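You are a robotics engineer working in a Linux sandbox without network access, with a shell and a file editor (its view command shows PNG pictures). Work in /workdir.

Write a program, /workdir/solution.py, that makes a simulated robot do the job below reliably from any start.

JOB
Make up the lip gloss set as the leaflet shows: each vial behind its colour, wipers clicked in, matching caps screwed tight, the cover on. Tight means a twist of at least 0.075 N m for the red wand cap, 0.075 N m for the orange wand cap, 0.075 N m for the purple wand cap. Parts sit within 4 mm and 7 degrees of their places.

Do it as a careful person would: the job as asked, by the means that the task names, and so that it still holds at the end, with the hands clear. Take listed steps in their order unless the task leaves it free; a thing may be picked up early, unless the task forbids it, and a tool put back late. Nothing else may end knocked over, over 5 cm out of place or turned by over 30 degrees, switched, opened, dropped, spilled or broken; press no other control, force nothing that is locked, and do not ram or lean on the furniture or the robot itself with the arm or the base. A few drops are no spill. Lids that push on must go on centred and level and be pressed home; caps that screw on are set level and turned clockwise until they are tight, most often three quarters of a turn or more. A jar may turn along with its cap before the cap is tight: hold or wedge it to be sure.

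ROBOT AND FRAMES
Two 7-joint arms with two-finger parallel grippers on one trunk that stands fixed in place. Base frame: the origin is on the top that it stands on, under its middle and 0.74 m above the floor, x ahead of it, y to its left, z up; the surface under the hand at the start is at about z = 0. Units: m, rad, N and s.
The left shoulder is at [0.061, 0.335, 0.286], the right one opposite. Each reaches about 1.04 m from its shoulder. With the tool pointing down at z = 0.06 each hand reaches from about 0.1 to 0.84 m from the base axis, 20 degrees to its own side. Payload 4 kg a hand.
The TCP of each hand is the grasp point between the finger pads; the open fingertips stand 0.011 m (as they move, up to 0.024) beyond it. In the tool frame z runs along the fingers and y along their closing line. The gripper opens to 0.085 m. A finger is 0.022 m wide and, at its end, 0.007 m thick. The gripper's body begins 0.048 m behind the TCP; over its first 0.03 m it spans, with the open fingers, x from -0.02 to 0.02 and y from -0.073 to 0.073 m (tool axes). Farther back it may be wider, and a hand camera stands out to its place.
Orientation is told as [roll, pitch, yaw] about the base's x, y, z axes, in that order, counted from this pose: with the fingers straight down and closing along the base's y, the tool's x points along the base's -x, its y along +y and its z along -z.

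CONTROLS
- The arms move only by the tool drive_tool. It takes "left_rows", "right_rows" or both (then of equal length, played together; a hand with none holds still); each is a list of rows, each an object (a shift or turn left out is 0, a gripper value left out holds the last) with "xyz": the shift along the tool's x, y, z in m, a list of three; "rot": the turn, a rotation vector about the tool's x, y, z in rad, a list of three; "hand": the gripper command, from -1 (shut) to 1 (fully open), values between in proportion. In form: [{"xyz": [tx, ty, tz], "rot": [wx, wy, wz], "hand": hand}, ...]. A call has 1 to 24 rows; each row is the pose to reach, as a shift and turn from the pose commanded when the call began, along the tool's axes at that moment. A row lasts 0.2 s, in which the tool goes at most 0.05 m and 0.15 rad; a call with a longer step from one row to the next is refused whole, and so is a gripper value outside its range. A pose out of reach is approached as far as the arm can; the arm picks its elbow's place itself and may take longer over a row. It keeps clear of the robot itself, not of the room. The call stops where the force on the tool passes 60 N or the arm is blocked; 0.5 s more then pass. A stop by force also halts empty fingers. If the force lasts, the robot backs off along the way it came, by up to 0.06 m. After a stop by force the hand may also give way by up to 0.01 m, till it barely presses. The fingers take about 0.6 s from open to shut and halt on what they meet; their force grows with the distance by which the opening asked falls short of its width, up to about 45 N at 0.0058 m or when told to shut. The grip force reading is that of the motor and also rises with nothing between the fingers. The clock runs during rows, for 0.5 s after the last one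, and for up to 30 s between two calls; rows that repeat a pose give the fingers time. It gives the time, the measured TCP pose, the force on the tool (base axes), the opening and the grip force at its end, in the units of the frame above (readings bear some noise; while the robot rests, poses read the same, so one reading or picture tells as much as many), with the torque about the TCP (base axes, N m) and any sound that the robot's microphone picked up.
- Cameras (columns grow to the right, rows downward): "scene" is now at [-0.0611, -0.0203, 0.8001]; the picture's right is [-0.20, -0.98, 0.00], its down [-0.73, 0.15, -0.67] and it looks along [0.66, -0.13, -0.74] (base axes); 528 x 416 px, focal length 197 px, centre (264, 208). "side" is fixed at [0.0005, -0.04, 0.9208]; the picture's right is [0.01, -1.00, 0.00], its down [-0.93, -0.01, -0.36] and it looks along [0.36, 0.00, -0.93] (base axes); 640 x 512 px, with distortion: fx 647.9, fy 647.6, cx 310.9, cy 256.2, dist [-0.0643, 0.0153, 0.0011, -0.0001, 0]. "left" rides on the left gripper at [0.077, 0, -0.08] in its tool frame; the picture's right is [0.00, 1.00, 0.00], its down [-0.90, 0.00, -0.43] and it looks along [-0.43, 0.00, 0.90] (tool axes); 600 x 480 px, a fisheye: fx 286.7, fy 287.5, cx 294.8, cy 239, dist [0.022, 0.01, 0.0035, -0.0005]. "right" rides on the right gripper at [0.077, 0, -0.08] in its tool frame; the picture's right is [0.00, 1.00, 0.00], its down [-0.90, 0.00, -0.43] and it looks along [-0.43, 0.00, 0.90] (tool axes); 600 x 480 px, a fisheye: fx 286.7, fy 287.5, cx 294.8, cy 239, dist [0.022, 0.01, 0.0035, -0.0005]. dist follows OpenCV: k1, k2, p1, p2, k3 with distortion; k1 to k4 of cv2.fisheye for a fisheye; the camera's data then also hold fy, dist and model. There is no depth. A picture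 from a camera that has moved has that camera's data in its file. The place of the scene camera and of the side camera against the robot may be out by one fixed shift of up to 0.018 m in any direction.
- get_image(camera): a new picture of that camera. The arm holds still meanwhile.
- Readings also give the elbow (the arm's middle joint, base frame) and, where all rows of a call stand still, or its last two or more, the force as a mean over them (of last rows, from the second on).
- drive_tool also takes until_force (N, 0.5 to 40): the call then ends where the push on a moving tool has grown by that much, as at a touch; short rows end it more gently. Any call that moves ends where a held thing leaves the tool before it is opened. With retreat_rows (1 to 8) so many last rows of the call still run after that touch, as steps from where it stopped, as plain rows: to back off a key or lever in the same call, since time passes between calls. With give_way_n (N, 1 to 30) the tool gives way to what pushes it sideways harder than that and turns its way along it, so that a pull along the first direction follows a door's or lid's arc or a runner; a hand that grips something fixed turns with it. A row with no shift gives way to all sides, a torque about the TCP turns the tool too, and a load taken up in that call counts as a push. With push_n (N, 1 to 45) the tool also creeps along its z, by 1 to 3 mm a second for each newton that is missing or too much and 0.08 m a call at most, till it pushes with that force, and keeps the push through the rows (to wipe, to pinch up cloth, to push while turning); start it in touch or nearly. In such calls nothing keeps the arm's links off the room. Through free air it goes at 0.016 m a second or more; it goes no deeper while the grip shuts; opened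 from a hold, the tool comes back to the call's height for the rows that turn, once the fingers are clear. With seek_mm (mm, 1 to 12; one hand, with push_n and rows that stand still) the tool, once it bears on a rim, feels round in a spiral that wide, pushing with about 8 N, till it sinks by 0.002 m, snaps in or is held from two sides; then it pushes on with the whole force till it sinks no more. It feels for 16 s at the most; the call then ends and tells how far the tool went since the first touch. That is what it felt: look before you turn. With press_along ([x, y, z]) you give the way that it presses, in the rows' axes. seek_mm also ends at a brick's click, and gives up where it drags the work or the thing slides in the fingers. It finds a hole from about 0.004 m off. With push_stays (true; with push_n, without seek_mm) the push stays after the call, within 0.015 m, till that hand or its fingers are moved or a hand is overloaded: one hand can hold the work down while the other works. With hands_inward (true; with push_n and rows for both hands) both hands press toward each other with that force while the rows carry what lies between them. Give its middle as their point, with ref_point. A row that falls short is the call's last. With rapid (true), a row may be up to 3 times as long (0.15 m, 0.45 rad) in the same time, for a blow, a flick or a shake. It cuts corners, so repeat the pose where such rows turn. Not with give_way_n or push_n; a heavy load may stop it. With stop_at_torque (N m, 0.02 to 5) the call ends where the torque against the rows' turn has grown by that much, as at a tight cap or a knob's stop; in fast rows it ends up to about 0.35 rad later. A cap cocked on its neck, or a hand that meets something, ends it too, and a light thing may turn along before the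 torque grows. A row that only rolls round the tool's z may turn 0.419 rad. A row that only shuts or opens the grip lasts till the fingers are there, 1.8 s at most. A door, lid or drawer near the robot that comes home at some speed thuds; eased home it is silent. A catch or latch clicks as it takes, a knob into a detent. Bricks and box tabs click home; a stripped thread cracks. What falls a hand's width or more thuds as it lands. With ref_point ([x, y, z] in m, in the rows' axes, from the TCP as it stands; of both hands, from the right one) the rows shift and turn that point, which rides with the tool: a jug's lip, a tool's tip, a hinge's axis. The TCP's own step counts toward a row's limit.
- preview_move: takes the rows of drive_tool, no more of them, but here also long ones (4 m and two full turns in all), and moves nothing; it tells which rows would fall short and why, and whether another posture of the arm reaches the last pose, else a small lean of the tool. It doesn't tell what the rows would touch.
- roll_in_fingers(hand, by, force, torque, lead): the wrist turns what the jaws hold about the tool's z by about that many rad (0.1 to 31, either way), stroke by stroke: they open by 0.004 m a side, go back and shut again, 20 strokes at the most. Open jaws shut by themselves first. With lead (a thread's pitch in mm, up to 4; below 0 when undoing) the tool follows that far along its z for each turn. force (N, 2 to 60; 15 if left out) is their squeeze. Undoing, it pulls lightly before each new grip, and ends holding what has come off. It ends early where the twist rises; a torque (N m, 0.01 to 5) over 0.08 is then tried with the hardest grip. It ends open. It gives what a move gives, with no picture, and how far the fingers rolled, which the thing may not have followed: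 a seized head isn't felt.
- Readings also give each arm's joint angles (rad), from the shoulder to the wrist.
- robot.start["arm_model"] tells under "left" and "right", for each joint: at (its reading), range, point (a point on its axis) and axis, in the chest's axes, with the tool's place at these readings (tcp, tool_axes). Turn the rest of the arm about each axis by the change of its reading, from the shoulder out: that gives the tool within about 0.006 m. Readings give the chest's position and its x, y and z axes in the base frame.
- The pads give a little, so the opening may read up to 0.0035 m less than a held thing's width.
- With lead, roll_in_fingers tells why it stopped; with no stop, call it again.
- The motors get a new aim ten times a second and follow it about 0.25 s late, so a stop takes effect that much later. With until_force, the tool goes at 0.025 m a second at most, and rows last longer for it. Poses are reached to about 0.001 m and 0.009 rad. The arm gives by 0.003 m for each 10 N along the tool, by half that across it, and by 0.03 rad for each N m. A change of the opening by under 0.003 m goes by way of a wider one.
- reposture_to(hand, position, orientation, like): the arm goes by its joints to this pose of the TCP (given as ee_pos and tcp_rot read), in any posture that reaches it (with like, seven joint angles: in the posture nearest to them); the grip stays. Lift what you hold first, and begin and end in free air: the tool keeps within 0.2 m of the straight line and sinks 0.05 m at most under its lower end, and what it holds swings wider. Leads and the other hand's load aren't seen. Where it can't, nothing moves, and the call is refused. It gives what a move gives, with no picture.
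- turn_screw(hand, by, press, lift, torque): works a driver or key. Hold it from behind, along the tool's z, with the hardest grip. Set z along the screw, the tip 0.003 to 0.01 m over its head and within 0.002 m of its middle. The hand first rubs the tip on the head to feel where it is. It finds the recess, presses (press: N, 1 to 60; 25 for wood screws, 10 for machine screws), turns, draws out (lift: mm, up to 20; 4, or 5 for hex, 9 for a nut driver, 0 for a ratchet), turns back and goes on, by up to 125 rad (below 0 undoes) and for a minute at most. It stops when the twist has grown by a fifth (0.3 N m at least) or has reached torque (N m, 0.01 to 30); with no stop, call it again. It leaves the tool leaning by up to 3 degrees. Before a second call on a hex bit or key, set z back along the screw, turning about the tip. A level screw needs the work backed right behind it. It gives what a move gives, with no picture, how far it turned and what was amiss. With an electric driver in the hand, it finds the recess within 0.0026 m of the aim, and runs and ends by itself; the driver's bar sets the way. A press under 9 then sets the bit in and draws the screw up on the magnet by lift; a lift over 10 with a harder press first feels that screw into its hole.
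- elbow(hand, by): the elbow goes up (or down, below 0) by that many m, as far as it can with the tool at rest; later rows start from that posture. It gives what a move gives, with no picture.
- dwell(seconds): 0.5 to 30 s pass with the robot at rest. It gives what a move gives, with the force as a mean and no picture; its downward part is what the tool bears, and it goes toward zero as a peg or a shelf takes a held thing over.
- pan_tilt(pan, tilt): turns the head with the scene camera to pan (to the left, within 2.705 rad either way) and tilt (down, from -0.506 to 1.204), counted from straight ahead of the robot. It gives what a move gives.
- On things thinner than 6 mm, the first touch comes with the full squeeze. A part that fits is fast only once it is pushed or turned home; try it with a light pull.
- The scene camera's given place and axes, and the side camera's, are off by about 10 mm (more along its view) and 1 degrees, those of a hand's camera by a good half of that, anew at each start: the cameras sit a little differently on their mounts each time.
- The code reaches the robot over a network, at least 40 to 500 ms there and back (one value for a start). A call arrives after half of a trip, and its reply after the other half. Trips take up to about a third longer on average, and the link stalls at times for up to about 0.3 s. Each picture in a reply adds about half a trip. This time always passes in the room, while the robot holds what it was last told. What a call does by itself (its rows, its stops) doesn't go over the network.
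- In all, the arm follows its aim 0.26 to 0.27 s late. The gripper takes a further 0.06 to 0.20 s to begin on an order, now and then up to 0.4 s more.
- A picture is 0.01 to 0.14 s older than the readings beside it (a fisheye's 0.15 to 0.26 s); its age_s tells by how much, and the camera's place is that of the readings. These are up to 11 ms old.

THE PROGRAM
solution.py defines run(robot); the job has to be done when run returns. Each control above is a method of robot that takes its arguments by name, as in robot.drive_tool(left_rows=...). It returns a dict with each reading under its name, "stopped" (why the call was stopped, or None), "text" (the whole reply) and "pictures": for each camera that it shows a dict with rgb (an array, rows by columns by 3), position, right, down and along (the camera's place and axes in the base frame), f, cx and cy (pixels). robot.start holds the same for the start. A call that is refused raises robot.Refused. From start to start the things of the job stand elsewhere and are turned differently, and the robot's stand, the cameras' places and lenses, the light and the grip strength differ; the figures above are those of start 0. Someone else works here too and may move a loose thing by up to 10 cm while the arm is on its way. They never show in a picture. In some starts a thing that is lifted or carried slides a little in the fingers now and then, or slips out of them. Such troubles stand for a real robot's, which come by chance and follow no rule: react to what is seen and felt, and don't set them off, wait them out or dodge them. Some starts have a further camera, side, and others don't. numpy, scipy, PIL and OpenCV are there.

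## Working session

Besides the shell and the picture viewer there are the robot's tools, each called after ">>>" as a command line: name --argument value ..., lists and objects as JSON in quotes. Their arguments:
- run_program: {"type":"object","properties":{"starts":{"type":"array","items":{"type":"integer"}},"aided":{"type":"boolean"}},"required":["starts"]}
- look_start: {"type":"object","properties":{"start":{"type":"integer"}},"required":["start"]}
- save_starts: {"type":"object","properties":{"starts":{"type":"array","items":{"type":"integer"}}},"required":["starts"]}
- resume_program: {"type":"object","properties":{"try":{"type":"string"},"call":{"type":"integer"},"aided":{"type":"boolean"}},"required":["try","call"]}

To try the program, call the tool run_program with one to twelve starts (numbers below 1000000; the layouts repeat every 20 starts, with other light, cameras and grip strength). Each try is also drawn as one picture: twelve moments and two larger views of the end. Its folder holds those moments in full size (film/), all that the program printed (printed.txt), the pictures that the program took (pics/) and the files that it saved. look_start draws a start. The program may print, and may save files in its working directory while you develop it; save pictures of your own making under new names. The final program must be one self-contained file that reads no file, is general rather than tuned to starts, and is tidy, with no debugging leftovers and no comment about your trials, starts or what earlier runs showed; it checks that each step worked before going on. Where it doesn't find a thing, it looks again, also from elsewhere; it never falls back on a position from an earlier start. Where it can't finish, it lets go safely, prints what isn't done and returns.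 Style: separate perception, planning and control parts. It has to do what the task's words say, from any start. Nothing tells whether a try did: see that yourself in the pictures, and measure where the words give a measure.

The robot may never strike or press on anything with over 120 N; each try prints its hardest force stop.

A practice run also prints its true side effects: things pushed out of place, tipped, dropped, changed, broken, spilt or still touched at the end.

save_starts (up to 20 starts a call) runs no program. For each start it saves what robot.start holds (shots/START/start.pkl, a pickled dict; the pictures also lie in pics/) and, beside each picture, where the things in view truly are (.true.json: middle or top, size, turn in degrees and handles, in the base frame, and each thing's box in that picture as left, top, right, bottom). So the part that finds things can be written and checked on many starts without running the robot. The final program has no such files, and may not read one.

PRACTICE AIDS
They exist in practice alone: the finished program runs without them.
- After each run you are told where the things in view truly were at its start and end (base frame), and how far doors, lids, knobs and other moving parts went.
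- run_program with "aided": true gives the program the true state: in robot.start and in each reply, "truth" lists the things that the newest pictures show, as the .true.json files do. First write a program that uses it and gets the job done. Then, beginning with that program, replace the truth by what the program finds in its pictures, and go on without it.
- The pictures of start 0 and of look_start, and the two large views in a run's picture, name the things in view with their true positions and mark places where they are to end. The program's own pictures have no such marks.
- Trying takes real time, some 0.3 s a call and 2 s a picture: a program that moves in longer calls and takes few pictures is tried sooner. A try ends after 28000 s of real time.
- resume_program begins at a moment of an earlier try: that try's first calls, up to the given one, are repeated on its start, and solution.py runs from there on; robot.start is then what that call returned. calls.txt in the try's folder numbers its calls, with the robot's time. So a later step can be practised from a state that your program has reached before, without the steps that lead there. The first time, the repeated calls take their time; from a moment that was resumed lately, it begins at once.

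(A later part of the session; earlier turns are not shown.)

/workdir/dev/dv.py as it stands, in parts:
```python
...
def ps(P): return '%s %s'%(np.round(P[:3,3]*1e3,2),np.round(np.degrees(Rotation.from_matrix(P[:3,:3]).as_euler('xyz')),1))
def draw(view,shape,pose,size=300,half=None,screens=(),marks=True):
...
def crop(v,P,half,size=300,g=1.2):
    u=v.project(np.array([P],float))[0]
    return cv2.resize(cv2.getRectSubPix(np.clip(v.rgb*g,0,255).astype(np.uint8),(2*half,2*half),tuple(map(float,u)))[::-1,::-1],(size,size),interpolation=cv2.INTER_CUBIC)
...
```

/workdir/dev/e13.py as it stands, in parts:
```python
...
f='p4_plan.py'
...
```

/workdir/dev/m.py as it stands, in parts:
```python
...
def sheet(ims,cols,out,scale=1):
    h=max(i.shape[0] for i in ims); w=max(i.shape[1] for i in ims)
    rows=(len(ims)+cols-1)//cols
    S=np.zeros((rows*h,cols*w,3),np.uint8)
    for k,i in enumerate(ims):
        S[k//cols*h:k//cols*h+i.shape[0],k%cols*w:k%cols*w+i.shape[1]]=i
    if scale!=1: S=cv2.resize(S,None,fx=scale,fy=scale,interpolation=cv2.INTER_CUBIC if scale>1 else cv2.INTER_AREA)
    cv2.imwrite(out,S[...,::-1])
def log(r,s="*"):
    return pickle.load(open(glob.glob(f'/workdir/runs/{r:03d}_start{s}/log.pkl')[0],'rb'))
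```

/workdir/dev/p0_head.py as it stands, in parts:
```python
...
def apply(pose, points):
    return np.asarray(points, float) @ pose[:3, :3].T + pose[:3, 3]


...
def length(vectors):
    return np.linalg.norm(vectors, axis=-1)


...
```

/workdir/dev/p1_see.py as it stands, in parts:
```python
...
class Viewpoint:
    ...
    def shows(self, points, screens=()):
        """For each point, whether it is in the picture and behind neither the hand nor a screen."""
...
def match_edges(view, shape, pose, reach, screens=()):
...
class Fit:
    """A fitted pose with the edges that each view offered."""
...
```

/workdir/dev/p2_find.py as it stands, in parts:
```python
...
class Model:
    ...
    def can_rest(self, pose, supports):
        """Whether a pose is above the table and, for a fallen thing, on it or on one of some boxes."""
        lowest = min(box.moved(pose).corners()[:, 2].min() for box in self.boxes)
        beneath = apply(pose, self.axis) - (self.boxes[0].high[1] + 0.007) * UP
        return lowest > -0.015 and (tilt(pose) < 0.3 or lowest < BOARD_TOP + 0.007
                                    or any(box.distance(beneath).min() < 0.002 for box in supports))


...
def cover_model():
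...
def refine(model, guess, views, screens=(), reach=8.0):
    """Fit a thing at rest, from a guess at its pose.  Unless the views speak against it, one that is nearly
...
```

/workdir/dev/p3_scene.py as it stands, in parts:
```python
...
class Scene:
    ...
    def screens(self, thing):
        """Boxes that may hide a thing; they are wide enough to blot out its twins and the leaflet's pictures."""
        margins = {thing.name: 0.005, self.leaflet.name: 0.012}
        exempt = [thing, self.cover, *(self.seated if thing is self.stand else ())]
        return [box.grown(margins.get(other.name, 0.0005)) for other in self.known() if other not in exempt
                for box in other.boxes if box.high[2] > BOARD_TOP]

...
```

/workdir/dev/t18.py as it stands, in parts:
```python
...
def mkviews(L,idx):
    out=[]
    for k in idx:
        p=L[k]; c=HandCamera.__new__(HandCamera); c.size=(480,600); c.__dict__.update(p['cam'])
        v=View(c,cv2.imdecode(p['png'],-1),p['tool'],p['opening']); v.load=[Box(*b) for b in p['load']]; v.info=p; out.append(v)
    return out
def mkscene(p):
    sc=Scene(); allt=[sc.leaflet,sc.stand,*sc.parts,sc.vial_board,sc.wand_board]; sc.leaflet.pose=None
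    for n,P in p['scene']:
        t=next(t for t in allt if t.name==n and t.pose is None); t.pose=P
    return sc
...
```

```bash
cd /workdir/dev && sed -n 330,570p p4_plan.py; cat dbg.py xcover.py t18.py v4.py t21.py t23.py; cat m.py dv.py
```

```text
        """Remember a tool pose as one to avoid, unless the enclosed moves succeed."""
        self.spurned.append(tool)
        yield
        self.spurned.pop()

    def distaste(self, tool):
        """A penalty for tool poses like one that has led to a setback; after two they are ruled out."""
        count = sum(length(tool[:3, 3] - other[:3, 3]) < 0.02 and length(rotation_vector(inverse(other) @ tool)) < 0.25
                    for other in self.spurned)
        return 1.5 * count if count < 2 else np.inf

    def easiest(self, space, tools):
        """The cheapest of some tool poses to come down to, with its cost."""
        costs = [space.cost(tool) + self.distaste(tool) + 3 * abs(tool[2, 1]) + 4 * (1 + tool[2, 2])
                 if points_down(tool) else np.inf for tool in tools]
        return min(costs), tools[np.argmin(costs)]

    def placing(self, arm, thing, held, opening, goal):
        """The cost and the tool pose of setting down a thing that is held in a given way."""
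        hosts = [other for other in self.scene.seated if length(other.pose[:2, 3] - goal[:2, 3]) < 0.005]
        return self.easiest(self.space(arm, opening, [], [thing, *hosts]),
                            [pose @ inverse(held) for pose in equivalents(thing.model, goal)])

    def picks(self, thing, pose, grips, favourite=None):
        """The ways in which a hand can take hold of a thing at a pose, the easiest first."""
        picks = []
        for grip, arm in itertools.product(grips, self.arms):
            space = self.space(arm, grip.opening, finger_boxes(grip.width), [thing])
            for grasp in grip.tools():
                cost, tool = self.easiest(space, [same @ grasp for same in equivalents(thing.model, pose)])
                cost += 2.5 * length(arm.reach.wrist(tool)) + 20 * np.hypot(grip.shy, grip.aside) + 0.3 * (arm is not favourite)
                if cost < np.inf:
                    picks.append(Pick(cost + 0.02 * (grip.twist % 90), arm, grip, tool, inverse(grasp)))
        return sorted(picks, key=lambda pick: pick.cost)

    def carrying(self, thing, pick, tool):
        """The cost of lifting a thing over the other parts and carrying it to a tool pose."""
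        load = with_slide_room(box.moved(pick.held) for box in thing.model.boxes)
        space = self.space(pick.arm, pick.grip.width, load, [thing])
        start, end = (space.posture(space.aloft(pose))[0] for pose in (pick.tool, tool))
        if start is None or end is None:
            return np.inf
        return 0.0 if space.route(start, space.aloft(tool), 80) else 5.0

    def easiest_carry(self, thing, picks, goal):
        """Of some ways to take up a thing, the easiest that brings it to a goal (or None), after its cost."""
        least, best = np.inf, None
        for pick in picks:
            if pick.cost < least:
                cost, tool = self.placing(pick.arm, thing, pick.held, pick.grip.opening, goal)
                if pick.cost + cost < least:
                    cost += self.carrying(thing, pick, tool)
                if pick.cost + cost < least:
                    least, best = pick.cost + cost, pick
        return least, best

    def pick(self, thing, goal, favourite):
        return self.easiest_carry(thing, self.picks(thing, thing.pose, GRIPS[thing.model.kind], favourite), goal)[1]

    def staging(self, thing, places, favourite):
        """A way to take up a thing, and the first of some places that it can then be brought to; or None."""
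        picks = self.picks(thing, thing.pose, all_grips(thing.model), favourite)
        for place in itertools.islice(places, 12 if picks else 0):
            pick = self.easiest_carry(thing, picks, place)[1]
            if pick:
                return pick, place
        return None

    def overhead(self, thing, height, opening, arms, twist=0.0):
        """An arm and a pose, straight down with the fingertips at a height on a thing's axis, or None.
        The twist is the turn from the middle of the wrist's range that would suit best."""
        place = (*thing.middle[:2], height + fingertip_reach(opening))
        for arm in arms:
            space = self.space(arm, opening, [], [other for other in self.scene.known()
                                                  if length(other.middle[:2] - place[:2]) < 0.005])
            tools = {extra: tool_pose(place, arm.reach.bearing(place) + np.pi + twist + extra)
                     for extra in np.linspace(-3, 3, 13)}
            cost, extra = min((space.cost(tool) + self.distaste(tool) + 0.3 * abs(extra), extra)
                              for extra, tool in tools.items())
            if cost < np.inf:
                return arm, tools[extra]
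        return None

    def viewpoint(self, arm, points, screens, cost, height=0.14):
        """The cost and the tool pose of the cheapest viewpoint that shows some points."""
        space, middle = self.space(arm), np.mean(points, 0)
        offsets = np.linspace(-0.2, 0.2, 11)
        tools = [arm.pose] if space.body.lowest(arm.pose) > space.skyline else []
        for spin in spins(12):
            above = space.aloft(shift(*middle[:2], height) @ spin @ TOOL_DOWN)
            tools += [shift(*offset) @ above for offset in lattice(offsets, offsets)]
        costs, best = [cost(tool) for tool in tools], (np.inf, None)
        for k in np.argsort(costs):
            if costs[k] >= best[0]:
                break
            total = costs[k] + 0.5 * space.posture(tools[k])[1] + self.distaste(tools[k])
            if total < best[0] and space.body.gap(tools[k], space.obstacles) > 0.01:
                seen = Viewpoint(arm.camera, tools[k], arm.opening, arm.load_boxes).shows(points, screens)
                total += 6 * (1 - seen.mean())
                if total < best[0] and seen.any():
                    best = total, tools[k]
        return best

    def close_view(self, arms, points, screens, views):
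        """An arm and a pose that show some points from near by and from another side than the views do."""
        middle = np.mean(points, 0)

        def cost_for(arm):
            here = arm.pose

            def cost(tool):
                camera = tool @ arm.camera.mount
                sight = middle - camera[:3, 3]
                parallax = min((length(unit(sight) - unit(middle - view.eye)) for view in views), default=1.0)
                effort = 2 * length(tool[:3, 3] - here[:3, 3]) + 0.2 * length(tool[:3, 0] - here[:3, 0])
                return 10 * length(sight) + 2 * (1 - unit(sight) @ camera[:3, 2]) + 3 * ramp(parallax, 0.6, 0) + effort
            return cost

        options = [(*self.viewpoint(arm, points, screens, cost_for(arm)), arm) for arm in arms]
        _, tool, arm = min(options, key=lambda option: option[0])
        return arm, tool

    def calibration_views(self, arm):
        """Poses that show the stand from different sides and heights, with the hand turned in between."""
        stand = self.scene.stand
        points = apply(stand.pose, rectangle(*STAND_HALF, STAND_TOP))
        for twist, aside, height in ((1.6, 0.1, 0.14), (0.8, -0.1, 0.19), (0.0, 0.0, 0.14), (-0.8, 0.1, 0.19),
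                                     (-1.6, -0.1, 0.14)):
            yaw = arm.reach.bearing(stand.middle) + np.pi + twist * arm.reach.signs[6]
            ideal = tool_pose((*stand.middle[:2], height), yaw) @ shift(-0.02, aside)
            tool = self.viewpoint(arm, points, self.scene.screens(stand), height=height, cost=lambda tool: (
                15 * length(tool[:3, 3] - ideal[:3, 3]) + 2 * length(tool[:3, 0] - ideal[:3, 0])))[1]
            if tool is not None:
                yield tool

    def workable(self, stand, most_cost=1.0):
        """Whether both hands can come straight down over all the sockets of a stand at this pose."""
        ignored = [self.scene.stand, *self.scene.seated]
        for arm in self.arms:
            space = self.space(arm, 0.034, [], ignored)
            for socket, height in itertools.product(SOCKETS[::2], (0.11, 0.2)):
                place = apply(stand, (socket, 0, height))
                yaws = arm.reach.bearing(place) + np.pi + np.array([-1, 0, 1])
                if length(place[:2]) < 0.15 or min(space.cost(tool_pose(place, yaw)) for yaw in yaws) > most_cost:
                    return False
        return True

    def free_places(self, thing, attitude, yaws=(0, 30, -30, 60, -60, 90), step=0.02, boards=()):
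        """Free poses on the table or on some boards for a thing, given by its pose at the origin; the nearest first."""
        body = Solid(thing.model.boxes)
        obstacles = self.space(self.arms[0], ignored=[thing, *self.scene.seated]).obstacles
        corners = np.concatenate([box.corners() for box in thing.model.boxes])
        places = lattice(np.arange(0.16, 0.45, step), np.arange(-0.3, 0.43, step), np.radians(yaws))
        for x, y, yaw in sorted(places, key=lambda p: length(p[:2] - thing.last_place[:2]) + 0.03 * abs(p[2])):
            pose = shift(x, y) @ turn(z=yaw) @ attitude
            if any(board.distance(apply(pose, corners) * (1, 1, 0)).max() < 0.001 for board in boards):
                pose = raised(pose, BOARD_TOP)
            if body.stands_free(pose, obstacles, 0.025):
                yield pose

    def open_places(self, thing, attitude):
        boards = [other.boxes[0] for other in self.scene.known() if other.model.kind == "board"]
        return self.free_places(thing, attitude, range(-135, 181, 45), 0.04, boards)

    def resting_places(self, load):
        """Where a load can be left: where it came from, else on the table, upright or sloping down to it."""
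        yield load.origin
        model = load.thing.model
        slopes = (0, 90) if model.axis[:, 2].min() == 0 else (90, 50)
        for attitude in (*(turn(y=angle) for angle in np.radians(slopes)), *model.tumbles):
            yield from itertools.islice(self.open_places(load.thing, model.resting(attitude)), 60)

    def lying_places(self, thing, goal):
        """Free poses on its side from which a part can be brought to a goal in one move."""
        grips = [grip for grip in GRIPS[thing.model.kind] if grip.lean >= 45]
        for place in self.open_places(thing, thing.model.lying):
            if all(self.easiest_carry(thing, self.picks(thing, place @ turn(x=skew), grips), goal)[1]
                   for skew in (-0.2, 0.2)):
                yield place

    def righting_places(self, thing, attitude, following):
        """Free poses in one attitude to which a box can be brought, and from which it can be turned to the
        following attitude; of the nearest few, the easiest first."""
        model, options = thing.model, []
        picks = self.picks(thing, thing.pose, all_grips(model))
        for place in self.open_places(thing, model.resting(attitude)) if turning(model, picks, attitude) else ():
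            cost = self.easiest_carry(thing, turning(model, picks, attitude), place)[0]
            if cost < np.inf:
                onward = turning(model, self.picks(thing, place, all_grips(model)), following)
                options += [(cost + pick.cost, place) for pick in onward[:1]]
            if len(options) == 16:
                break
        return [place for _, place in sorted(options, key=lambda option: option[0])]

    def stopovers(self, thing, goal):
        """Series of places by way of which a part can reach a goal, the shortest way first."""
        if thing.model.tumbles:
            attitudes = (np.eye(4), np.eye(4), *thing.model.tumbles)
            yield from (self.righting_places(thing, *pair) for pair in zip(attitudes[1:], attitudes))
        else:
            yield self.lying_places(thing, goal)

    def exits(self, thing):
        """Level shifts that bring a fallen part into the open without hitting anything, the shortest first."""
        body, obstacles = Solid(thing.model.boxes), self.space(self.arms[0], ignored=[thing]).obstacles
        pose = equivalents(thing.model, thing.pose)[0]
        least_gap = min(0, body.gap(raised(pose, 0.005), obstacles)) - 0.002
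        ways = apply(turn(z=fall_line(pose)), circle(1.0, 0, 24))
        for distance in np.arange(0.01, 0.2, 0.01):
            ways = [way for way in ways if body.gap(shift(*distance * way + 0.005 * UP) @ pose, obstacles) > least_gap]
            for way in ways if distance > 0.025 else ():
                place = shift(*distance * way) @ pose
                if body.stands_free(place, obstacles, 0.02):
                    if not thing.model.tumbles or self.picks(thing, place, all_grips(thing.model)):
                        yield distance * way

    def shove(self, thing):
        """An arm, and the ends of a stroke of its shut fingers that pushes a fallen part into the open; or None."""
        fingers, body = Solid(finger_boxes(0)), Solid(thing.boxes)
        spaces = {arm: self.space(arm, 0.0, [], [thing]) for arm in self.arms}
        middle = apply(thing.pose, thing.model.bare.middle)
        for way in itertools.islice(self.exits(thing), 60):
            for lean, height, spin in itertools.product((0, 0.35, 0.7), (-0.003, 0.004), spins(8)):
                tips = shift(*middle + height * UP) @ spin @ tool_pose((0, 0, 0), np.arctan2(way[1], way[0]), lean)
                start = tips @ shift(z=-fingertip_reach(0))
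                while fingers.gap(start, body) < 0.003:
                    start = shift(*-0.002 * unit(way)) @ start
                end = shift(*way + 0.003 * unit(way)) @ start
                for arm, space in spaces.items():
                    clear = space.admits(np.linspace(start, end, 9), 0.001) and space.cost(start) < np.inf
                    if clear and not self.distaste(start):
                        return arm, start, end
        return None



# ---- development only ----
import warnings; warnings.filterwarnings("ignore",message="Gimbal",module="")
import pickle as _pk, sys as _sys, traceback as _tb, time as _time
_LOG=[]; _F=open('trace.txt','w'); _STATE={'T':{}}
np.set_printoptions(linewidth=200,suppress=True,precision=2)
def note(*a): print(*a,file=_F); _F.flush()
def ps(P): return '%s %s'%(np.round(P[:3,3]*1e3,1),np.round(np.degrees(Rotation.from_matrix(P[:3,:3]).as_euler('xyz')),1))
_call=Link.call
def _logged(self,control,**a):
    _STATE['n']=_STATE.get('n',0)+1
    who='>'.join(f.name for f in _tb.extract_stack()[:-1] if f.filename.endswith('solution.py') and f.name not in('run','drive','attempt','travel','install') and not f.name.startswith(('<','_')))
    try: r=_call(self,control,**a)
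    except Exception as e: note('#%d'%_STATE['n'],who,control,'EXC',e); raise
    if r.get('truth'): _STATE['truth']=r['truth']
    opt={k:(round(v,3) if isinstance(v,float) else v) for k,v in a.items() if not k.endswith('rows') and k not in('like','position','orientation','hand','seconds')}
    if 'clock' in r:
        extra=[x for x in r['text'].split('\n') if not x.startswith(('left_','right_','chest','head','clock','truth')) and 'joints allow' not in x and 'stops so far' not in x]
        for h in SIDES:
            if a.get('hand')==h or h+'_rows' in a or (control=='dwell' and h==_STATE.get('h')):
                _STATE['h']=h
                note('#%d'%_STATE['n'],'t=%.0f'%r['clock'],who,opt or '',h[0].upper(),np.array(r[h+'_ee_pos'])*1e3,r[h+'_tcp_rot'],'F',r[h+'_force'],'T',r[h+'_ft_torque'],'w %.1f'%(r[h+'_gripper_width']*1e3),r[h+'_gripper_force'],'q',np.round(r[h+'_joint angles'],1),'|',' / '.join(extra))
    else: note('#%d'%_STATE['n'],who,'PIC',len(_LOG))
    _STATE['who']=who
    return r
Link.call=_logged
_look0=Arm.look
def _look(self,*a,**k):
    v=_look0(self,*a,**k); v.index=len(_LOG); J=_STATE.get('job')
    _LOG.append(dict(side=self.side,png=cv2.imencode('.png',np.clip(v.rgb/v.camera.gain+.5,0,255).astype(np.uint8))[1],tool=v.tool,opening=v.opening,cam=v.camera.__dict__,truth=_STATE.get('truth'),who=_STATE['who'],call=_STATE['n'],
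        load=[(b.pose,b.low,b.high) for b in v.load],held=self.load and (self.load.thing.name,self.load.pose),scene=J and [(t.name,t.pose) for t in J.scene.known()]))
    return v
Arm.look=_look
_NAMES={'stand':'gloss stand','leaflet':'gloss set leaflet','cover':'clear cover','wiper':'white wiper'}
_OFF={'vial':(0,0,.035),'cap':(0,0,-.0097),'wiper':(0,0,.0075),'cover':(0,0,.049),'stand':(0,0,.015),'leaflet':(.0965,0,.133),'board':(0,0,0)}
def _err(thing,pose):
    n=_NAMES.get(thing.name,thing.name.replace(' cap',' wand cap') if 'cap' in thing.name else thing.name.replace(' vial',' gloss vial'))
    L=[t for t in _STATE.get('truth') or [] if t['name']==n]; c=apply(pose,_OFF[thing.model.kind])
    if not L: return ''
    t=min(L,key=lambda t:length(c-t['centre'])); return 'ERR %s yaw %s tilt %s'%(np.round((c-t['centre'])*1e3,1),t['yaw'],t['tilt'])
_search=search
def search(*a,**k):
    t=_time.process_time(); f=_search(*a,**k); _STATE['fit']='sup %.2f'%f.support if f else 'none'; _STATE['fit']+=' %.1fs'%(_time.process_time()-t); return f
_locate=Scene.locate
def _loc(self,thing,views,*a,**k):
    r=_locate(self,thing,views,*a,**k); note('  LOC',thing.name,[v.index for v in views][:6],r,_STATE['fit'],*((ps(thing.pose),_err(thing,thing.pose)) if r else ())); return r
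Scene.locate=_loc
_confirm=Scene.confirm
def _conf(self,thing,view):
    f=fit_shape(thing.model.shape(thing.pose),thing.pose,[view],freedom(0.0003,0.0003,spin=0.003),self.screens(thing),2)
    r=_confirm(self,thing,view); note('  CONF',thing.name,r,'sup %.2f/%d'%(f.support,len(f.hits[0])),ps(thing.pose),_err(thing,thing.pose)); return r
Scene.confirm=_conf
_rh=refine_held
def refine_held(model,guess,view,*r):
    f=_rh(model,guess,view,*r); th=[a.load.thing for a in _STATE['job'].arms if a.load][0]
    note('  HELD',th.name,'sup %.2f/%d'%(f.support,len(f.hits[0])),'moved',ps(inverse(guess)@f.pose),_err(th,f.pose)); return f
refine_held=refine_held
_sb=Setback.__init__
def _sbi(self,*a): note('  SETBACK',*a); _sb(self,*a)
Setback.__init__=_sbi
_ji=Job.__init__
def _jinit(self,robot): _ji(self,robot); _STATE['job']=self
Job.__init__=_jinit
_run=run
def run(robot):
    _STATE['truth']=robot.start.get('truth'); t=_time.time()
    try: _run(robot)
    except BaseException: note(_tb.format_exc()); raise
    finally: _pk.dump(_LOG,open('log.pkl','wb')); note('END real %.0f cpu %.0f mem %d'%(_time.time()-t,_time.process_time(),__import__('resource').getrusage(0).ru_maxrss/1024))

# ---- experiment: quick test of the cover's recovery; the cover is let fall several times ----
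_DROP={'left':0,'rng':None}
def _maybe(self):
    return self.load and self.load.thing.model.kind=='cover' and _DROP['left'] and 'hover' in [f.name for f in _tb.extract_stack()]
def _fall(self):
    load=self.load; self.load=None; self.set_opening(self.opening+_DROP['rng'].uniform(.004,.012)); self.link.call('dwell',seconds=1.); self.set_opening(.03); self.load=load
    note('  DROPPED',load.thing.name,ps(self.pose@load.pose)); _DROP['left']=0
_rep=Arm.reposture
def _rep2(self,joints,tool=None):
    if _maybe(self):
        rng=_DROP['rng']; since=self.pose; load=self.load
        if rng.random()<.6: _rep(self,self.joints+(joints-self.joints)*rng.uniform(.05,.95))
        self.drive([self.aim@turn(x=rng.choice([-1,1])*rng.uniform(.1,.145))]*2); self.drive([self.aim@turn(x=np.sign(rotation_vector(inverse(since)@self.aim)[0])*rng.uniform(.0,.145))]*2)
        _fall(self); self.check_load(since)
    _rep(self,joints,tool)
Arm.reposture=_rep2
_steps=Job.steps
def _steps2(self):
    _DROP['rng']=np.random.default_rng(int(self.link.robot.start['pictures']['left']['rgb'].sum()))
    for words,step in _steps(self):
        if 'wiper' in words or 'cap' in words:
            continue
        if 'cover' not in words:
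            yield words,step; continue
        def arm_it(): _DROP['left']=1; _DROP.setdefault('home',self.scene.cover.pose); print('-- round'); self.planner.spurned.clear()
        def back(): self.relocate(self.scene.cover,[_DROP['home']])
        for k in range(4):
            yield 'arm',arm_it
            yield words,step
            if k<3: yield 'back',back
Job.steps=_steps2
SEARCH_SPOTS=SEARCH_SPOTS[(SEARCH_SPOTS[:,1]<.3)&(SEARCH_SPOTS[:,1]>-.45)&(SEARCH_SPOTS[:,0]<.55)]
ATTEMPTS=4
_pk0=Worker.take
def _take(self,thing,pick): note('  TAKE',thing.name,pick.arm.side,pick.grip.lean,pick.grip.offset,'%.1f'%pick.cost); return _pk0(self,thing,pick)
Worker.take=_take
# replay close fits of fallen things: t18.py run
from dv import *
import re
OFF={'vial':(0,0,.035),'cap':(0,0,-.0097),'wiper':(0,0,.0075),'cover':(0,0,.049),'stand':(0,0,.015)}
def mkviews(L,idx):
    out=[]
    for k in idx:
        p=L[k]; c=HandCamera.__new__(HandCamera); c.size=(480,600); c.__dict__.update(p['cam'])
        v=View(c,cv2.imdecode(p['png'],-1),p['tool'],p['opening']); v.load=[Box(*b) for b in p['load']]; v.info=p; out.append(v)
    return out
def mkscene(p):
    sc=Scene(); allt=[sc.leaflet,sc.stand,*sc.parts,sc.vial_board,sc.wand_board]; sc.leaflet.pose=None
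    for n,P in p['scene']:
        t=next(t for t in allt if t.name==n and t.pose is None); t.pose=P
    return sc
if __name__=='__main__':
  for d in sorted(glob.glob('/workdir/runs/%s_start*/'%sys.argv[1])):
    L=pickle.load(open(d+'log.pkl','rb')); seen=set()
    for line in open(d+'trace.txt'):
        m=re.match(r'  LOC (.*?) \[([\d, ]+)\] True sup (\S+) \S+ \[(.*?)\] \[(.*?)\] ERR (\[.*?\]) yaw \S+ tilt (\d+)',line)
        if not m or int(m[7])<30: continue
        idx=eval(m[2]+','); P=frame(np.array(m[4].split(),float)/1e3,Rotation.from_euler('xyz',np.array(m[5].split(),float),degrees=True).as_matrix())
        key=(m[1],*np.round(P[:2,3]*50))
        if len(idx)!=3 or key in seen: continue
        seen.add(key); V=mkviews(L,idx); sc=mkscene(L[idx[-1]])
        c=[t for t in sc.parts if t.name==m[1] and t.pose is not None]
        if not c: continue
        th=min(c,key=lambda t:length(t.pose[:3,3]-P[:3,3]))
        if length(th.pose[:3,3]-P[:3,3])>.03: continue
        ok=sc.locate(th,V); ce=apply(th.pose,OFF[th.model.kind])
        t=min([t for t in L[idx[-1]]['truth'] if th.model.kind in t['name'] and 'board' not in t['name']],key=lambda t:length(ce-t['centre']))
        print(d[-8:],m[1],idx[0],'old',m[6],'%.0f'%np.degrees(tilt(P)),'new',ok,np.round((ce-t['centre'])*1e3,1),'%.0f'%np.degrees(tilt(th.pose)),'true',t['tilt'],t['foot_top_z'])
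from dv import *
r,s=int(sys.argv[1]),sys.argv[2]; idx=list(map(int,sys.argv[3].split(',')))
L=log(r,s); ims=[]
for i in idx:
    im=np.ascontiguousarray(cv2.imdecode(L[i]['png'],-1)[::-1,::-1]); cv2.putText(im,str(i),(5,25),0,.8,(0,255,0),2); ims.append(im)
sheet(ims,int(sys.argv[4]) if len(sys.argv)>4 else 3,'/workdir/view/a.png',float(sys.argv[5]) if len(sys.argv)>5 else .8)
from dv import *
from t18 import mkviews, mkscene
CASES=((17,7,135,[0.438,-0.141,0.03]),(17,8,158,[0.207,-0.025,0.021]),(19,24,129,[.185,-.079,.035]),(20,54,94,[.339,-.144,.026]))
m=cover_model(); ims=[]
if __name__=='__main__':
 for r,s,first,c in CASES:
    L=log(r,s); c=np.array(c); V=mkviews(L,range(first,min(len(L),first+60))); sc=mkscene(L[first]); scr=sc.screens(sc.cover)
    V=[v for v in V if v.shows([c])[0] and length(v.eye-c)<.3]; rng=np.random.default_rng(0); print(r,s,len(V))
    for k in range(8):
        W=[V[i] for i in rng.choice(len(V),3,replace=False)]; t=time.time(); sc.cover.pose=None
        f=search(m,W,scr,sc.barred(sc.cover))
        if f: print('  ',np.round((apply(f.pose,m.bare.middle)-c)*1e3,1),'%.2f'%f.support,'tilt %.0f'%np.degrees(tilt(f.pose)),f.pose[:3,2],'%.1f'%(time.time()-t)); g=f
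        else: print('   none')
    if s in(8,): ims+=[draw(v,m.bare,g.pose,500,screens=scr) for v in V]
 sheet(ims,3,'/workdir/view/a.png')
from t22 import *
import cProfile,pstats
s=int(sys.argv[1]); rng=np.random.default_rng(s); rob,J=setup(s); P=J.planner; sc=J.scene; th=sc.cover; m=th.model
for n in range(1,6):
    sc.seated.clear(); fill(J,s)
    for k2,f2 in (('vials',vial_seat),('wipers',wiper_seat),('caps',cap_seat)):
        for c,x in zip(COLOURS,SOCKETS): t=getattr(sc,k2)[c]; t.pose=sc.stand.pose@f2(x).pose; sc.seat(t)
    scatter(J,rng,n)
    print(n,np.int32(np.r_[apply(th.pose,m.bare.middle)*1e3,np.degrees(fall_line(th.pose))]),[(p.arm.side[0],p.grip.lean,round(p.cost,1)) for p in P.picks(th,th.pose,all_grips(m))])
    if n==2:
        for a in (np.eye(4),*m.tumbles): print(len(list(P.open_places(th,m.resting(a)))))
        pl=P.shove(th); print(ps(pl[1]),ps(pl[2]))
        for p in P.picks(th,th.pose,all_grips(m)): print(P.carrying(th,p,p.tool))
    if n==4:
        cProfile.run("next(filter(None,(P.staging(th,pl,J.active) for pl in P.stopovers(th,None))),None)",'/tmp/prof'); pstats.Stats('/tmp/prof').sort_stats('cumtime').print_stats(14)
import json,glob,pickle,numpy as np,cv2
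def truth(s):
    T={}
    out=[]
    for f in sorted(glob.glob(f'/workdir/shots/{s}/pics/*.true.json')):
        for t in json.load(open(f))['things']:
            k=(t['name'],tuple(t.get('centre',t.get('top',[]))))
            if k not in T: T[k]=t
    return list(T.values())
def start(s): return pickle.load(open(f'/workdir/shots/{s}/start.pkl','rb'))
def sheet(ims,cols,out,scale=1):
    h=max(i.shape[0] for i in ims); w=max(i.shape[1] for i in ims)
    rows=(len(ims)+cols-1)//cols
    S=np.zeros((rows*h,cols*w,3),np.uint8)
    for k,i in enumerate(ims):
        S[k//cols*h:k//cols*h+i.shape[0],k%cols*w:k%cols*w+i.shape[1]]=i
    if scale!=1: S=cv2.resize(S,None,fx=scale,fy=scale,interpolation=cv2.INTER_CUBIC if scale>1 else cv2.INTER_AREA)
    cv2.imwrite(out,S[...,::-1])
def log(r,s="*"):
    return pickle.load(open(glob.glob(f'/workdir/runs/{r:03d}_start{s}/log.pkl')[0],'rb'))
import sys,os,glob,types,pickle,time
from m import *
PARTS=sorted(glob.glob('/workdir/dev/p[0-9]_*.py'))
S=types.ModuleType('S'); sys.modules['S']=S
for f in PARTS: exec(compile(open(f).read(),f,'exec'),S.__dict__)
globals().update({k:v for k,v in S.__dict__.items() if not k.startswith('__')})
np.set_printoptions(linewidth=200,suppress=True,precision=2)
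def tpose(t): return shift(t['centre'][0],t['centre'][1],t['foot_top_z'][0])@turn(z=np.radians(t['yaw']))
def ps(P): return '%s %s'%(np.round(P[:3,3]*1e3,2),np.round(np.degrees(Rotation.from_matrix(P[:3,:3]).as_euler('xyz')),1))
def draw(view,shape,pose,size=300,half=None,screens=(),marks=True):
    e=match_edges(view,shape,pose,2,screens); u=view.project(apply(pose,e.points))
    if len(u)==0: u=view.project(apply(pose,[shape.middle]))
    c=np.round((u.max(0)+u.min(0))/2); half=half or int((u.max(0)-u.min(0)).max()*.6+8)
    k=size/(2*half+1)
    M=np.array([[k,0,(half+.5-c[0])*k-.5],[0,k,(half+.5-c[1])*k-.5]])
    im=cv2.warpAffine(np.clip(view.rgb,0,255).astype(np.uint8),M,(size,size),flags=cv2.INTER_CUBIC)
    if marks:
      for p,f in zip(u,e.found&(abs(e.misses(pose))<1.2)):
        q=M@np.r_[p,1]; cv2.circle(im,(int(round(q[0])),int(round(q[1]))),1,(0,255,0) if f else (0,200,255),-1)
    return np.ascontiguousarray(im[::-1,::-1])
def loadviews(r,s="*",sel=slice(None)):
    out=[];cams={}
    for p in log(r,s)[sel]:
        if p['side'] not in cams:
            c=cams[p['side']]=HandCamera.__new__(HandCamera); c.size=(480,600); c.__dict__.update(p['cam'])
        v=View(cams[p['side']],cv2.imdecode(p['png'],-1),p['tool'],p['opening']); v.load=[Box(*b) for b in p.get('load',[])]; v.info={k:x for k,x in p.items() if k!='png'}; out.append(v)
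    return out
def u8(v,g=1): return np.ascontiguousarray(np.clip(v.rgb*g,0,255).astype(np.uint8)[::-1,::-1])
def crop(v,P,half,size=300,g=1.2):
    u=v.project(np.array([P],float))[0]
    return cv2.resize(cv2.getRectSubPix(np.clip(v.rgb*g,0,255).astype(np.uint8),(2*half,2*half),tuple(map(float,u)))[::-1,::-1],(size,size),interpolation=cv2.INTER_CUBIC)
def recal(V,sel):
    m=stand_model()
    for side in SIDES:
        W=[v for v in sel if v.info['side']==side]
        if not W: continue
        W[0].camera.mount=shift(*CAMERA_PLACE) @ turn(y=-CAMERA_PITCH) @ turn(z=np.pi / 2)
        fits=[fit_shape(m.standing,mark_guesses(m,[v])[0],[v],freedom(height=.01,tip=.02)) for v in W]
        r=calibrate_mount(W[0].camera,m.standing,fits); print('cal',side,ps(r),ps(W[0].camera.mount))
def picviews(r,s,n=None):
    st=start(s%20); out=[]; cams={}
    for f in sorted(glob.glob(f'/workdir/runs/{r:03d}_start{s}/pics/*.png'))[:n and n+4]:
        if os.path.basename(f).startswith('000'): continue
        j=json.load(open(f[:-3]+'json')); side=f[:-4].split('_')[-1]; rgb=cv2.imread(f)[...,::-1]
        if side not in cams: cams[side]=HandCamera({**j,'rgb':rgb})
        c=cams[side]; R=np.array([j['right'],j['down'],j['along']]).T; R=Rotation.from_matrix(R).as_matrix()
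        out.append(View(c,rgb,frame(j['position'],R)@inverse(c.mount),.085))
    return out[:n]
```

```bash
cd /workdir/dev && for s in 1 5 9 13 0 6; do echo "== $s"; grep -E "LOC cover|TAKE cover|DROPPED|SETBACK" ../runs/021_start$s/trace.txt | cut -c1-170 | head -16; done
```

```text
== 1
  LOC cover [0, 1, 2, 3, 4, 5] True sup 0.91 5.6s [ 362.7 -109.4    8.5] [ -0.    0.  -86.2] ERR [-0.3 -0.4 -0.5] yaw -86.0 tilt 0
  LOC cover [40, 41] True sup 0.87 0.3s [ 362.5 -109.5    8.2] [  0.    0.  -86.2] ERR [-0.5 -0.5 -0.8] yaw -86.0 tilt 0
  TAKE cover right 0.0 0.0 1.4
  DROPPED cover [ 339.2 -110.7  141.8] [-16.    0.5 -86.1]
  SETBACK the cover slipped out of the fingers
  LOC cover [44, 43] True sup 0.56 7.6s [292.6 -96.1  18.6] [-89.7  -0.  -86.3] ERR [-55.5 -61.9 -12.2] yaw -87.0 tilt 102
  LOC cover [45, 46, 47] True sup 0.64 8.5s [348.9 -33.8  40.1] [-101.3   -1.   -87.2] ERR [-0.1 -0.6 -0.5] yaw -87.0 tilt 102
  LOC cover [48, 49, 50] True sup 0.74 10.8s [348.3 -33.7  39.2] [-100.8   -0.1  -87.2] ERR [-0.6 -0.3 -1. ] yaw -87.0 tilt 102
  TAKE cover right 122 0.064 1.4
  LOC cover [52, 53, 54] False none 11.4s
  LOC cover [55, 56] False none 9.1s
  LOC cover [57, 56, 55] False none 10.2s
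  LOC cover [58, 57, 55, 56] True sup 0.74 12.6s [393.7 -81.6  21.3] [ 87.7   7.  -86.7] ERR [ 103.8 -264.7  -25.7] yaw -135.0 tilt 179
  LOC cover [59, 60, 61] False none 9.7s
  LOC cover [62, 58, 55, 57, 56] False none 9.2s
  LOC cover [63, 55, 62, 56, 58] False none 10.7s
== 5
  LOC cover [0, 1, 2, 3, 4, 5] True sup 0.92 5.0s [ 448.9 -143.4    9. ] [ 0.  -0.  80.7] ERR [-0.1  0.6  0. ] yaw -100.0 tilt 0
  LOC cover [40, 41] True sup 0.83 0.2s [ 448.8 -143.7    8.8] [-0.   0.  80.6] ERR [-0.2  0.3 -0.2] yaw -100.0 tilt 0
  TAKE cover right 0.0 0.0 1.2
  DROPPED cover [ 464.4 -146.3  138.1] [-9.7  0.1 80.8]
  SETBACK the cover slipped out of the fingers
  LOC cover [44, 43] True sup 0.77 4.2s [ 535.  -167.2   23.8] [ 89.9  -3.6 108.7] ERR [-0.5  0.5  0.9] yaw -71.0 tilt 90
  LOC cover [45, 46, 47] True sup 0.84 0.1s [ 535.3 -167.4   21.3] [ 88.9  -2.  108.4] ERR [-0.2  0.  -0.7] yaw -71.0 tilt 90
  TAKE cover right 135 -0.064 2.5
  LOC cover [49, 50, 51] False none 11.2s
  LOC cover [53, 52] False none 8.2s
  LOC cover [54, 53, 52] False none 10.0s
  LOC cover [52, 55, 54, 53] False none 13.2s
  LOC cover [56, 55, 52, 53, 54] False none 13.8s
  LOC cover [57, 56, 52, 55, 54] False none 13.2s
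  LOC cover [55, 58, 54, 53, 52] False none 13.4s
  LOC cover [59, 54, 58, 56, 55] False none 10.4s
== 9
  LOC cover [0, 1, 2, 3, 4, 5] True sup 0.89 5.7s [ 356.8 -153.7    8.9] [-0.  -0.  85.3] ERR [-0.2  0.3 -0.1] yaw -95.0 tilt 0
  LOC cover [40, 41] True sup 0.88 0.3s [ 357.  -153.6    9.6] [-0.   0.  85.4] ERR [-0.   0.4  0.6] yaw -95.0 tilt 0
  TAKE cover right 0.0 0.0 1.3
  DROPPED cover [297.  -32.6 139.1] [11.8 -0.3 32.6]
  SETBACK the cover slipped out of the fingers
  LOC cover [44, 43] False none 7.0s
  LOC cover [45, 43, 44] False none 10.0s
  LOC cover [46, 44, 45, 43] True sup 0.79 5.6s [370.5 210.5  27.9] [-93.6  -2.2 134.8] ERR [-0.3  1.1 -1.1] yaw 135.0 tilt 94
  LOC cover [47, 48, 49] True sup 0.87 0.1s [371.  209.4  28.4] [-93.   -1.7 134.7] ERR [ 0.2  0.  -0.1] yaw 135.0 tilt 94
  TAKE cover left 135 0.064 4.4
  LOC cover [51, 52, 53] False none 10.6s
  LOC cover [55, 54] True sup 0.60 9.2s [ 387.7 -146.1   11.1] [ 90.    3.2 -94.7] ERR [  64.8 -282.2  -37.9] yaw -89.0 tilt 180
  LOC cover [56, 57, 58] True sup 0.54 11.4s [ 270.8 -167.4   12.6] [ -0.   0. -96.] ERR [  -3.2 -307.4   12.6] yaw -89.0 tilt 180
  LOC cover [59, 60] False none 9.4s
  LOC cover [61, 54, 55] False none 10.4s
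  LOC cover [62, 55, 54, 61] False none 11.7s
== 13
  LOC cover [0, 1, 2, 3, 4, 5] True sup 0.86 5.3s [ 372.6 -251.7    8.9] [  0.   -0.  -68.5] ERR [ 0.6  0.3 -0.1] yaw -69.0 tilt 0
  LOC cover [40, 41] True sup 0.86 0.2s [ 372.1 -251.7    9. ] [  0.    0.  -68.7] ERR [0.1 0.3 0. ] yaw -69.0 tilt 0
  TAKE cover right 0.0 0.0 1.0
  DROPPED cover [ 389.2 -200.8  141. ] [ 10.2   0.2 -40. ]
  SETBACK the cover slipped out of the fingers
  LOC cover [44, 43] True sup 0.87 3.7s [ 352.1 -161.2   32.1] [-96.6  -0.5 -68.9] ERR [-0.4  0.2 -0.6] yaw -69.0 tilt 97
  LOC cover [45, 46, 47] True sup 0.88 0.2s [ 352.6 -161.7   31.4] [-96.2  -0.6 -69. ] ERR [ 0.1 -0.3 -0.9] yaw -69.0 tilt 97
  TAKE cover left 122 -0.064 2.3
  SETBACK reposture_to was refused: it found no way there; nothing moved
  LOC cover [49, 50, 51] True sup 0.74 11.2s [ 358.1 -156.6   30.3] [-95.7  -0.2 -70.6] ERR [ 0.1 -0.4 -1.5] yaw -71.0 tilt 97
  TAKE cover left 122 0.064 3.2
  LOC cover [53, 54, 55] False none 11.0s
  LOC cover [57, 56] False none 8.2s
  LOC cover [58, 56, 57] True sup 0.60 10.9s [ 381.4 -217.6   34.7] [ 88.6  -5.2 -69.6] ERR [  94.4 -174.5  -13.1] yaw -45.0 tilt 179
  LOC cover [59, 60, 61] False none 11.2s
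  LOC cover [62, 58, 56, 57] False none 10.7s
== 0
  LOC cover [0, 1, 2, 3, 4, 5] True sup 0.93 5.0s [ 409.4 -248.9    9.8] [-0.   0.  64.3] ERR [0.4 0.1 0.8] yaw -116.0 tilt 0
  LOC cover [40, 41] True sup 0.99 0.3s [ 409.8 -249.    10.1] [-0.  -0.  64.3] ERR [ 0.8 -0.   1.1] yaw -116.0 tilt 0
  TAKE cover right 0.0 0.0 1.0
  DROPPED cover [ 388.5 -238.8  140.1] [15.1 -0.  64.4]
  SETBACK the cover slipped out of the fingers
  LOC cover [44, 43] True sup 0.91 1.9s [ 376.  -255.9    9.8] [-0.  -0.  63.8] ERR [-0.   0.1  0.8] yaw -116.0 tilt 0
  LOC cover [45, 46] True sup 0.89 0.3s [ 375.9 -256.4    9.7] [-0. -0. 64.] ERR [-0.1 -0.4  0.7] yaw -116.0 tilt 0
  TAKE cover right 0.0 0.0 1.2
  LOC cover [49, 50] True sup 0.81 0.3s [431.2  26.1  12.3] [  0.    0.  142.8] ERR [-0.8  0.1  0.3] yaw -37.0 tilt 0
  TAKE cover right 0.0 0.0 1.7
  LOC cover [52, 53] True sup 0.91 0.3s [ 409.3 -249.1    9.7] [-0.  -0.  64.4] ERR [ 0.3 -0.1  0.7] yaw -116.0 tilt 0
  TAKE cover right 0.0 0.0 1.0
  DROPPED cover [ 420.4 -255.4  138.3] [-8.6 -0.  64. ]
  SETBACK the cover slipped out of the fingers
  LOC cover [56, 55] True sup 0.82 4.4s [ 469.1 -278.7   19.8] [88.5  0.  73.1] ERR [0.9 0.1 0. ] yaw -107.0 tilt 90
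  LOC cover [57, 58, 59] True sup 0.83 0.2s [ 468.4 -278.2   21.1] [90.  -0.  72.9] ERR [0.3 0.4 0.1] yaw -107.0 tilt 90
== 6
  LOC cover [0, 1, 2, 3, 4, 5] True sup 0.96 4.6s [ 357.  -316.4    8.6] [-0.  -0.  18.6] ERR [-0.  -0.4 -0.4] yaw -161.0 tilt 0
  LOC cover [40, 41] True sup 0.92 0.3s [ 356.5 -316.4    8.8] [ 0.  -0.  18.5] ERR [-0.5 -0.4 -0.2] yaw -161.0 tilt 0
  TAKE cover right 0.0 0.0 0.8
  DROPPED cover [ 351.4 -253.1  139.2] [-10.5   0.1  22.9]
  SETBACK the cover slipped out of the fingers
  LOC cover [44, 43] True sup 0.98 4.0s [ 369.3 -288.3   30.5] [91.8  6.1 22.4] ERR [-0.2 -0.7 -1.1] yaw -158.0 tilt 93
  LOC cover [45, 46, 47] True sup 0.95 0.1s [ 369.4 -287.7   31.3] [92.5  6.2 22.2] ERR [-0.3 -0.1 -0.8] yaw -158.0 tilt 93
  LOC cover [48, 49, 50] True sup 0.84 5.4s [ 381.2 -313.2   29.4] [91.9  4.8 26.3] ERR [-0.2 -0.2 -1.2] yaw -154.0 tilt 92
  LOC cover [51, 52, 53] True sup 0.92 6.2s [ 391.8 -327.4   28.3] [92.1  3.8 31.3] ERR [ 0.1 -0.3 -1.4] yaw -149.0 tilt 92
  LOC cover [54, 55, 56] True sup 0.93 0.1s [ 406.2 -348.5   28.1] [92.4  3.4 32.5] ERR [-0.6  0.2 -1. ] yaw -147.0 tilt 92
  LOC cover [57, 58, 59] True sup 0.96 0.1s [ 419.9 -371.9   29.6] [95.7  0.  32.2] ERR [-0.1 -0.1 -1.3] yaw -148.0 tilt 96
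  TAKE cover right 110 0.064 2.2
  LOC cover [61, 62, 63] True sup 0.89 5.8s [366.7 380.   19.9] [  89.6    0.7 -175.5] ERR [ 0.8 -0.1 -0.7] yaw 5.0 tilt 90
  TAKE cover left 122 0.064 3.2
  LOC cover [65, 66, 67] False none 8.5s
  LOC cover [69, 68] False none 6.4s
```

```bash
cd /workdir/dev && cat > t24.py <<'E'
from dv import *
from t18 import mkviews, mkscene
m=cover_model(); ims=[]
for s,first in ((1,52),(5,49),(9,51),(13,53)):
    L=log(21,s); V=mkviews(L,range(first,first+3)); sc=mkscene(L[first]); scr=sc.screens(sc.cover)
    t=[t for p in L[first:first+3] for t in p['truth'] if 'cover' in t['name']][-1]
    g=sc.cover.pose; f=refine(m,g,V,scr)
    badge=replace(m.bare,bodies=()); B=Fit(f.pose,[match_edges(v,badge,f.pose,2,scr) for v in V])
    print(s,t['centre'],t['yaw'],ps(g),np.round((apply(g,m.bare.middle)-t['centre'])*1e3,1),np.round((apply(f.pose,m.bare.middle)-t['centre'])*1e3,1),'sup %.2f'%f.support,f.witnesses,'badge %.2f'%B.support,[len(h) for h in B.hits],m.can_rest(f.pose,scr))
    ims+=[draw(v,m.bare,f.pose,400,screens=scr) for v in V]
sheet(ims,3,'/workdir/view/a.png')
E
OMP_NUM_THREADS=1 python3 t24.py
```

```text
1 [0.241, 0.18, 0.049] -135.0 [240. 180.  98.] [-180.    0. -135.] [-1. -0.  0.] [-0.8 -1.3  0.1] sup 0.56 3 badge 0.05 [90, 90, 90] True
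5 [0.439, 0.06, 0.049] 45.0 [440.  60.  98.] [-180.    0. -135.] [ 1. -0.  0.] [ 0.1 -0.  -0.2] sup 0.41 1 badge 0.00 [90, 90, 90] True
9 [0.274, 0.14, 0.049] -89.0 [280. 140.  98.] [-180.    0.  -90.] [ 6. -0. -0.] [-0.   0.4  0.2] sup 0.64 3 badge 0.23 [90, 90, 90] True
13 [0.241, -0.06, 0.049] -45.0 [240. -60.  98.] [180.   0. -45.] [-1. -0. -0.] [-0.1 -0.3 -0.2] sup 0.55 3 badge 0.08 [90, 90, 90] True
```

View /workdir/view/a.png

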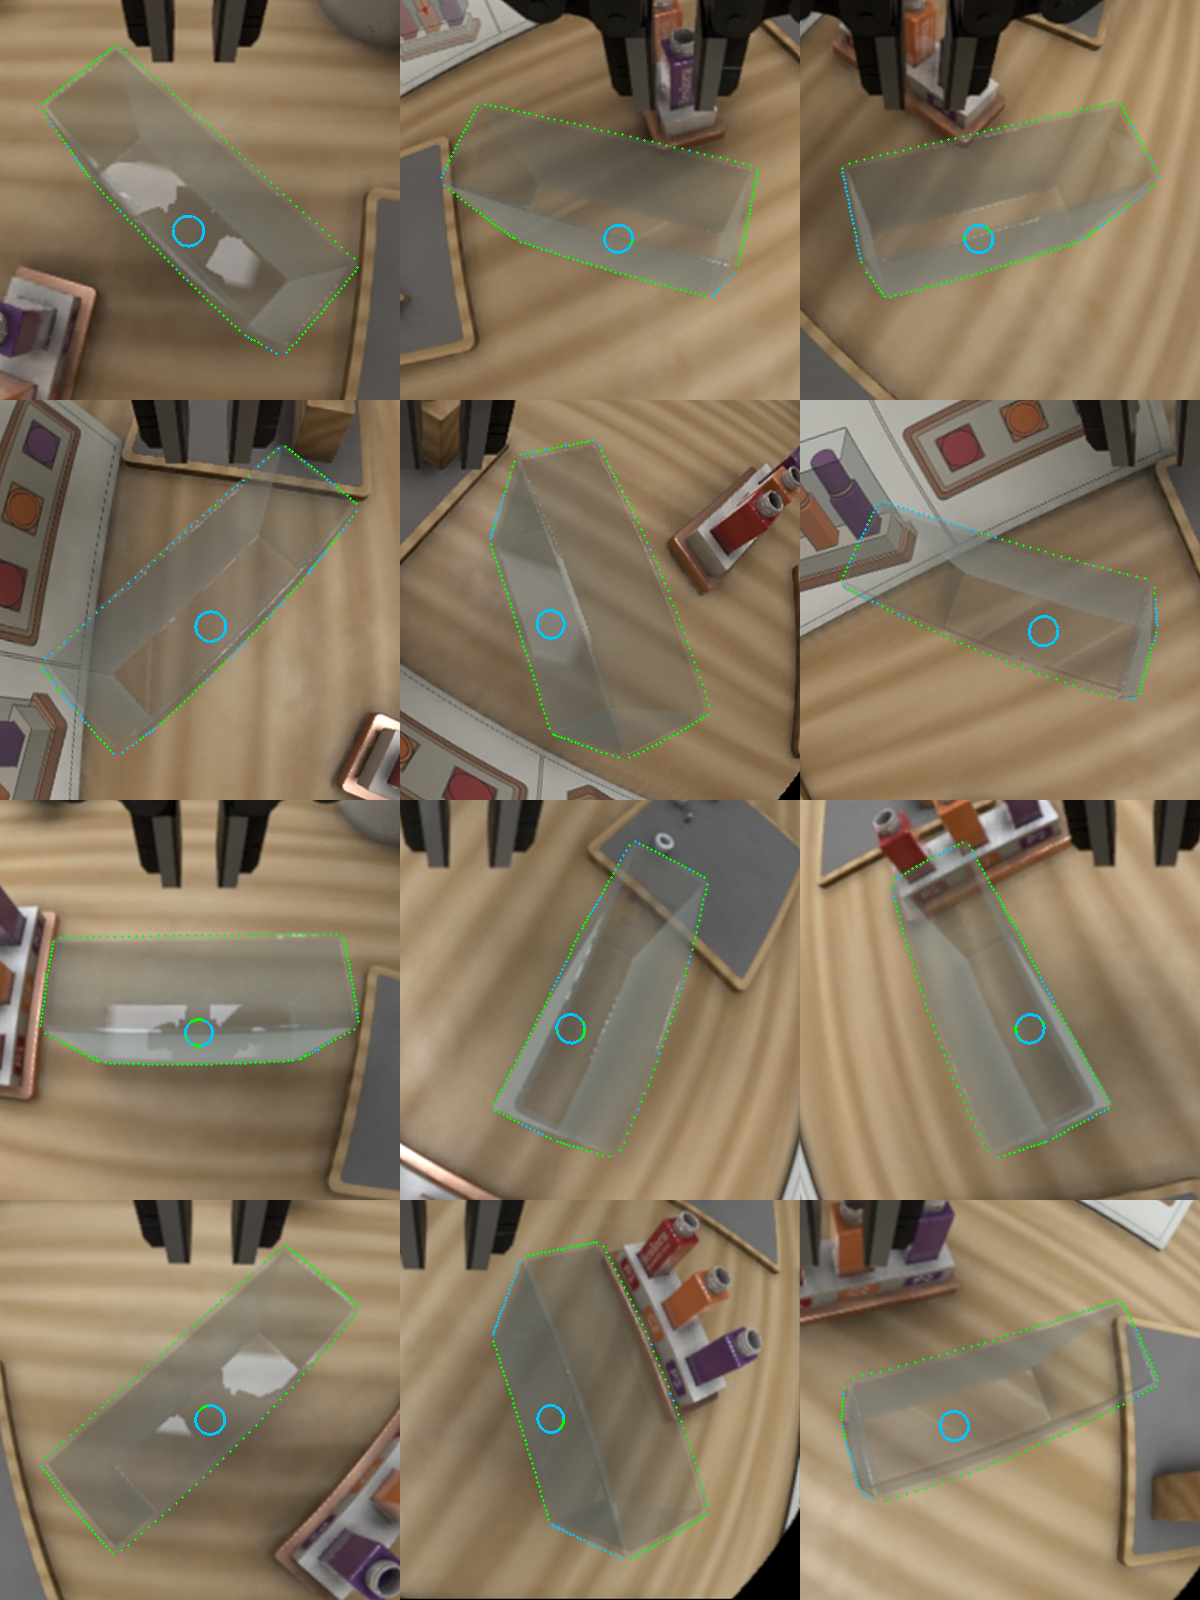

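```bash
cd /workdir/dev && cat > t25.py <<'E'
from dv import *
from t18 import mkviews, mkscene
m=cover_model(); ims=[]
for s,first in ((7,43),(10,43)):
    L=log(21,s); V=mkviews(L,range(first,min(len(L),first+40)))
    t=[t for p in L[first:first+40] for t in p['truth'] if 'cover' in t['name']][-1]; print(t)
    c=np.array(t['centre']); V=sorted([v for v in V if v.shows([c])[0]],key=lambda v:length(v.eye-c))[:6]
    ims+=[crop(v,c,150,400,1.0) for v in V]
sheet(ims,3,'/workdir/view/a.png',.85)
E
OMP_NUM_THREADS=1 python3 t25.py
```

```text
{'name': 'clear cover', 'centre': [0.345, -0.169, 0.061], 'size': [0.13, 0.042, 0.098], 'yaw': -107.0, 'tilt': 34, 'foot_top_z': [0.009, 0.114]}
{'name': 'clear cover', 'centre': [0.45, -0.108, 0.077], 'size': [0.13, 0.042, 0.098], 'yaw': -64.0, 'tilt': 62, 'foot_top_z': [0.0, 0.153]}
```

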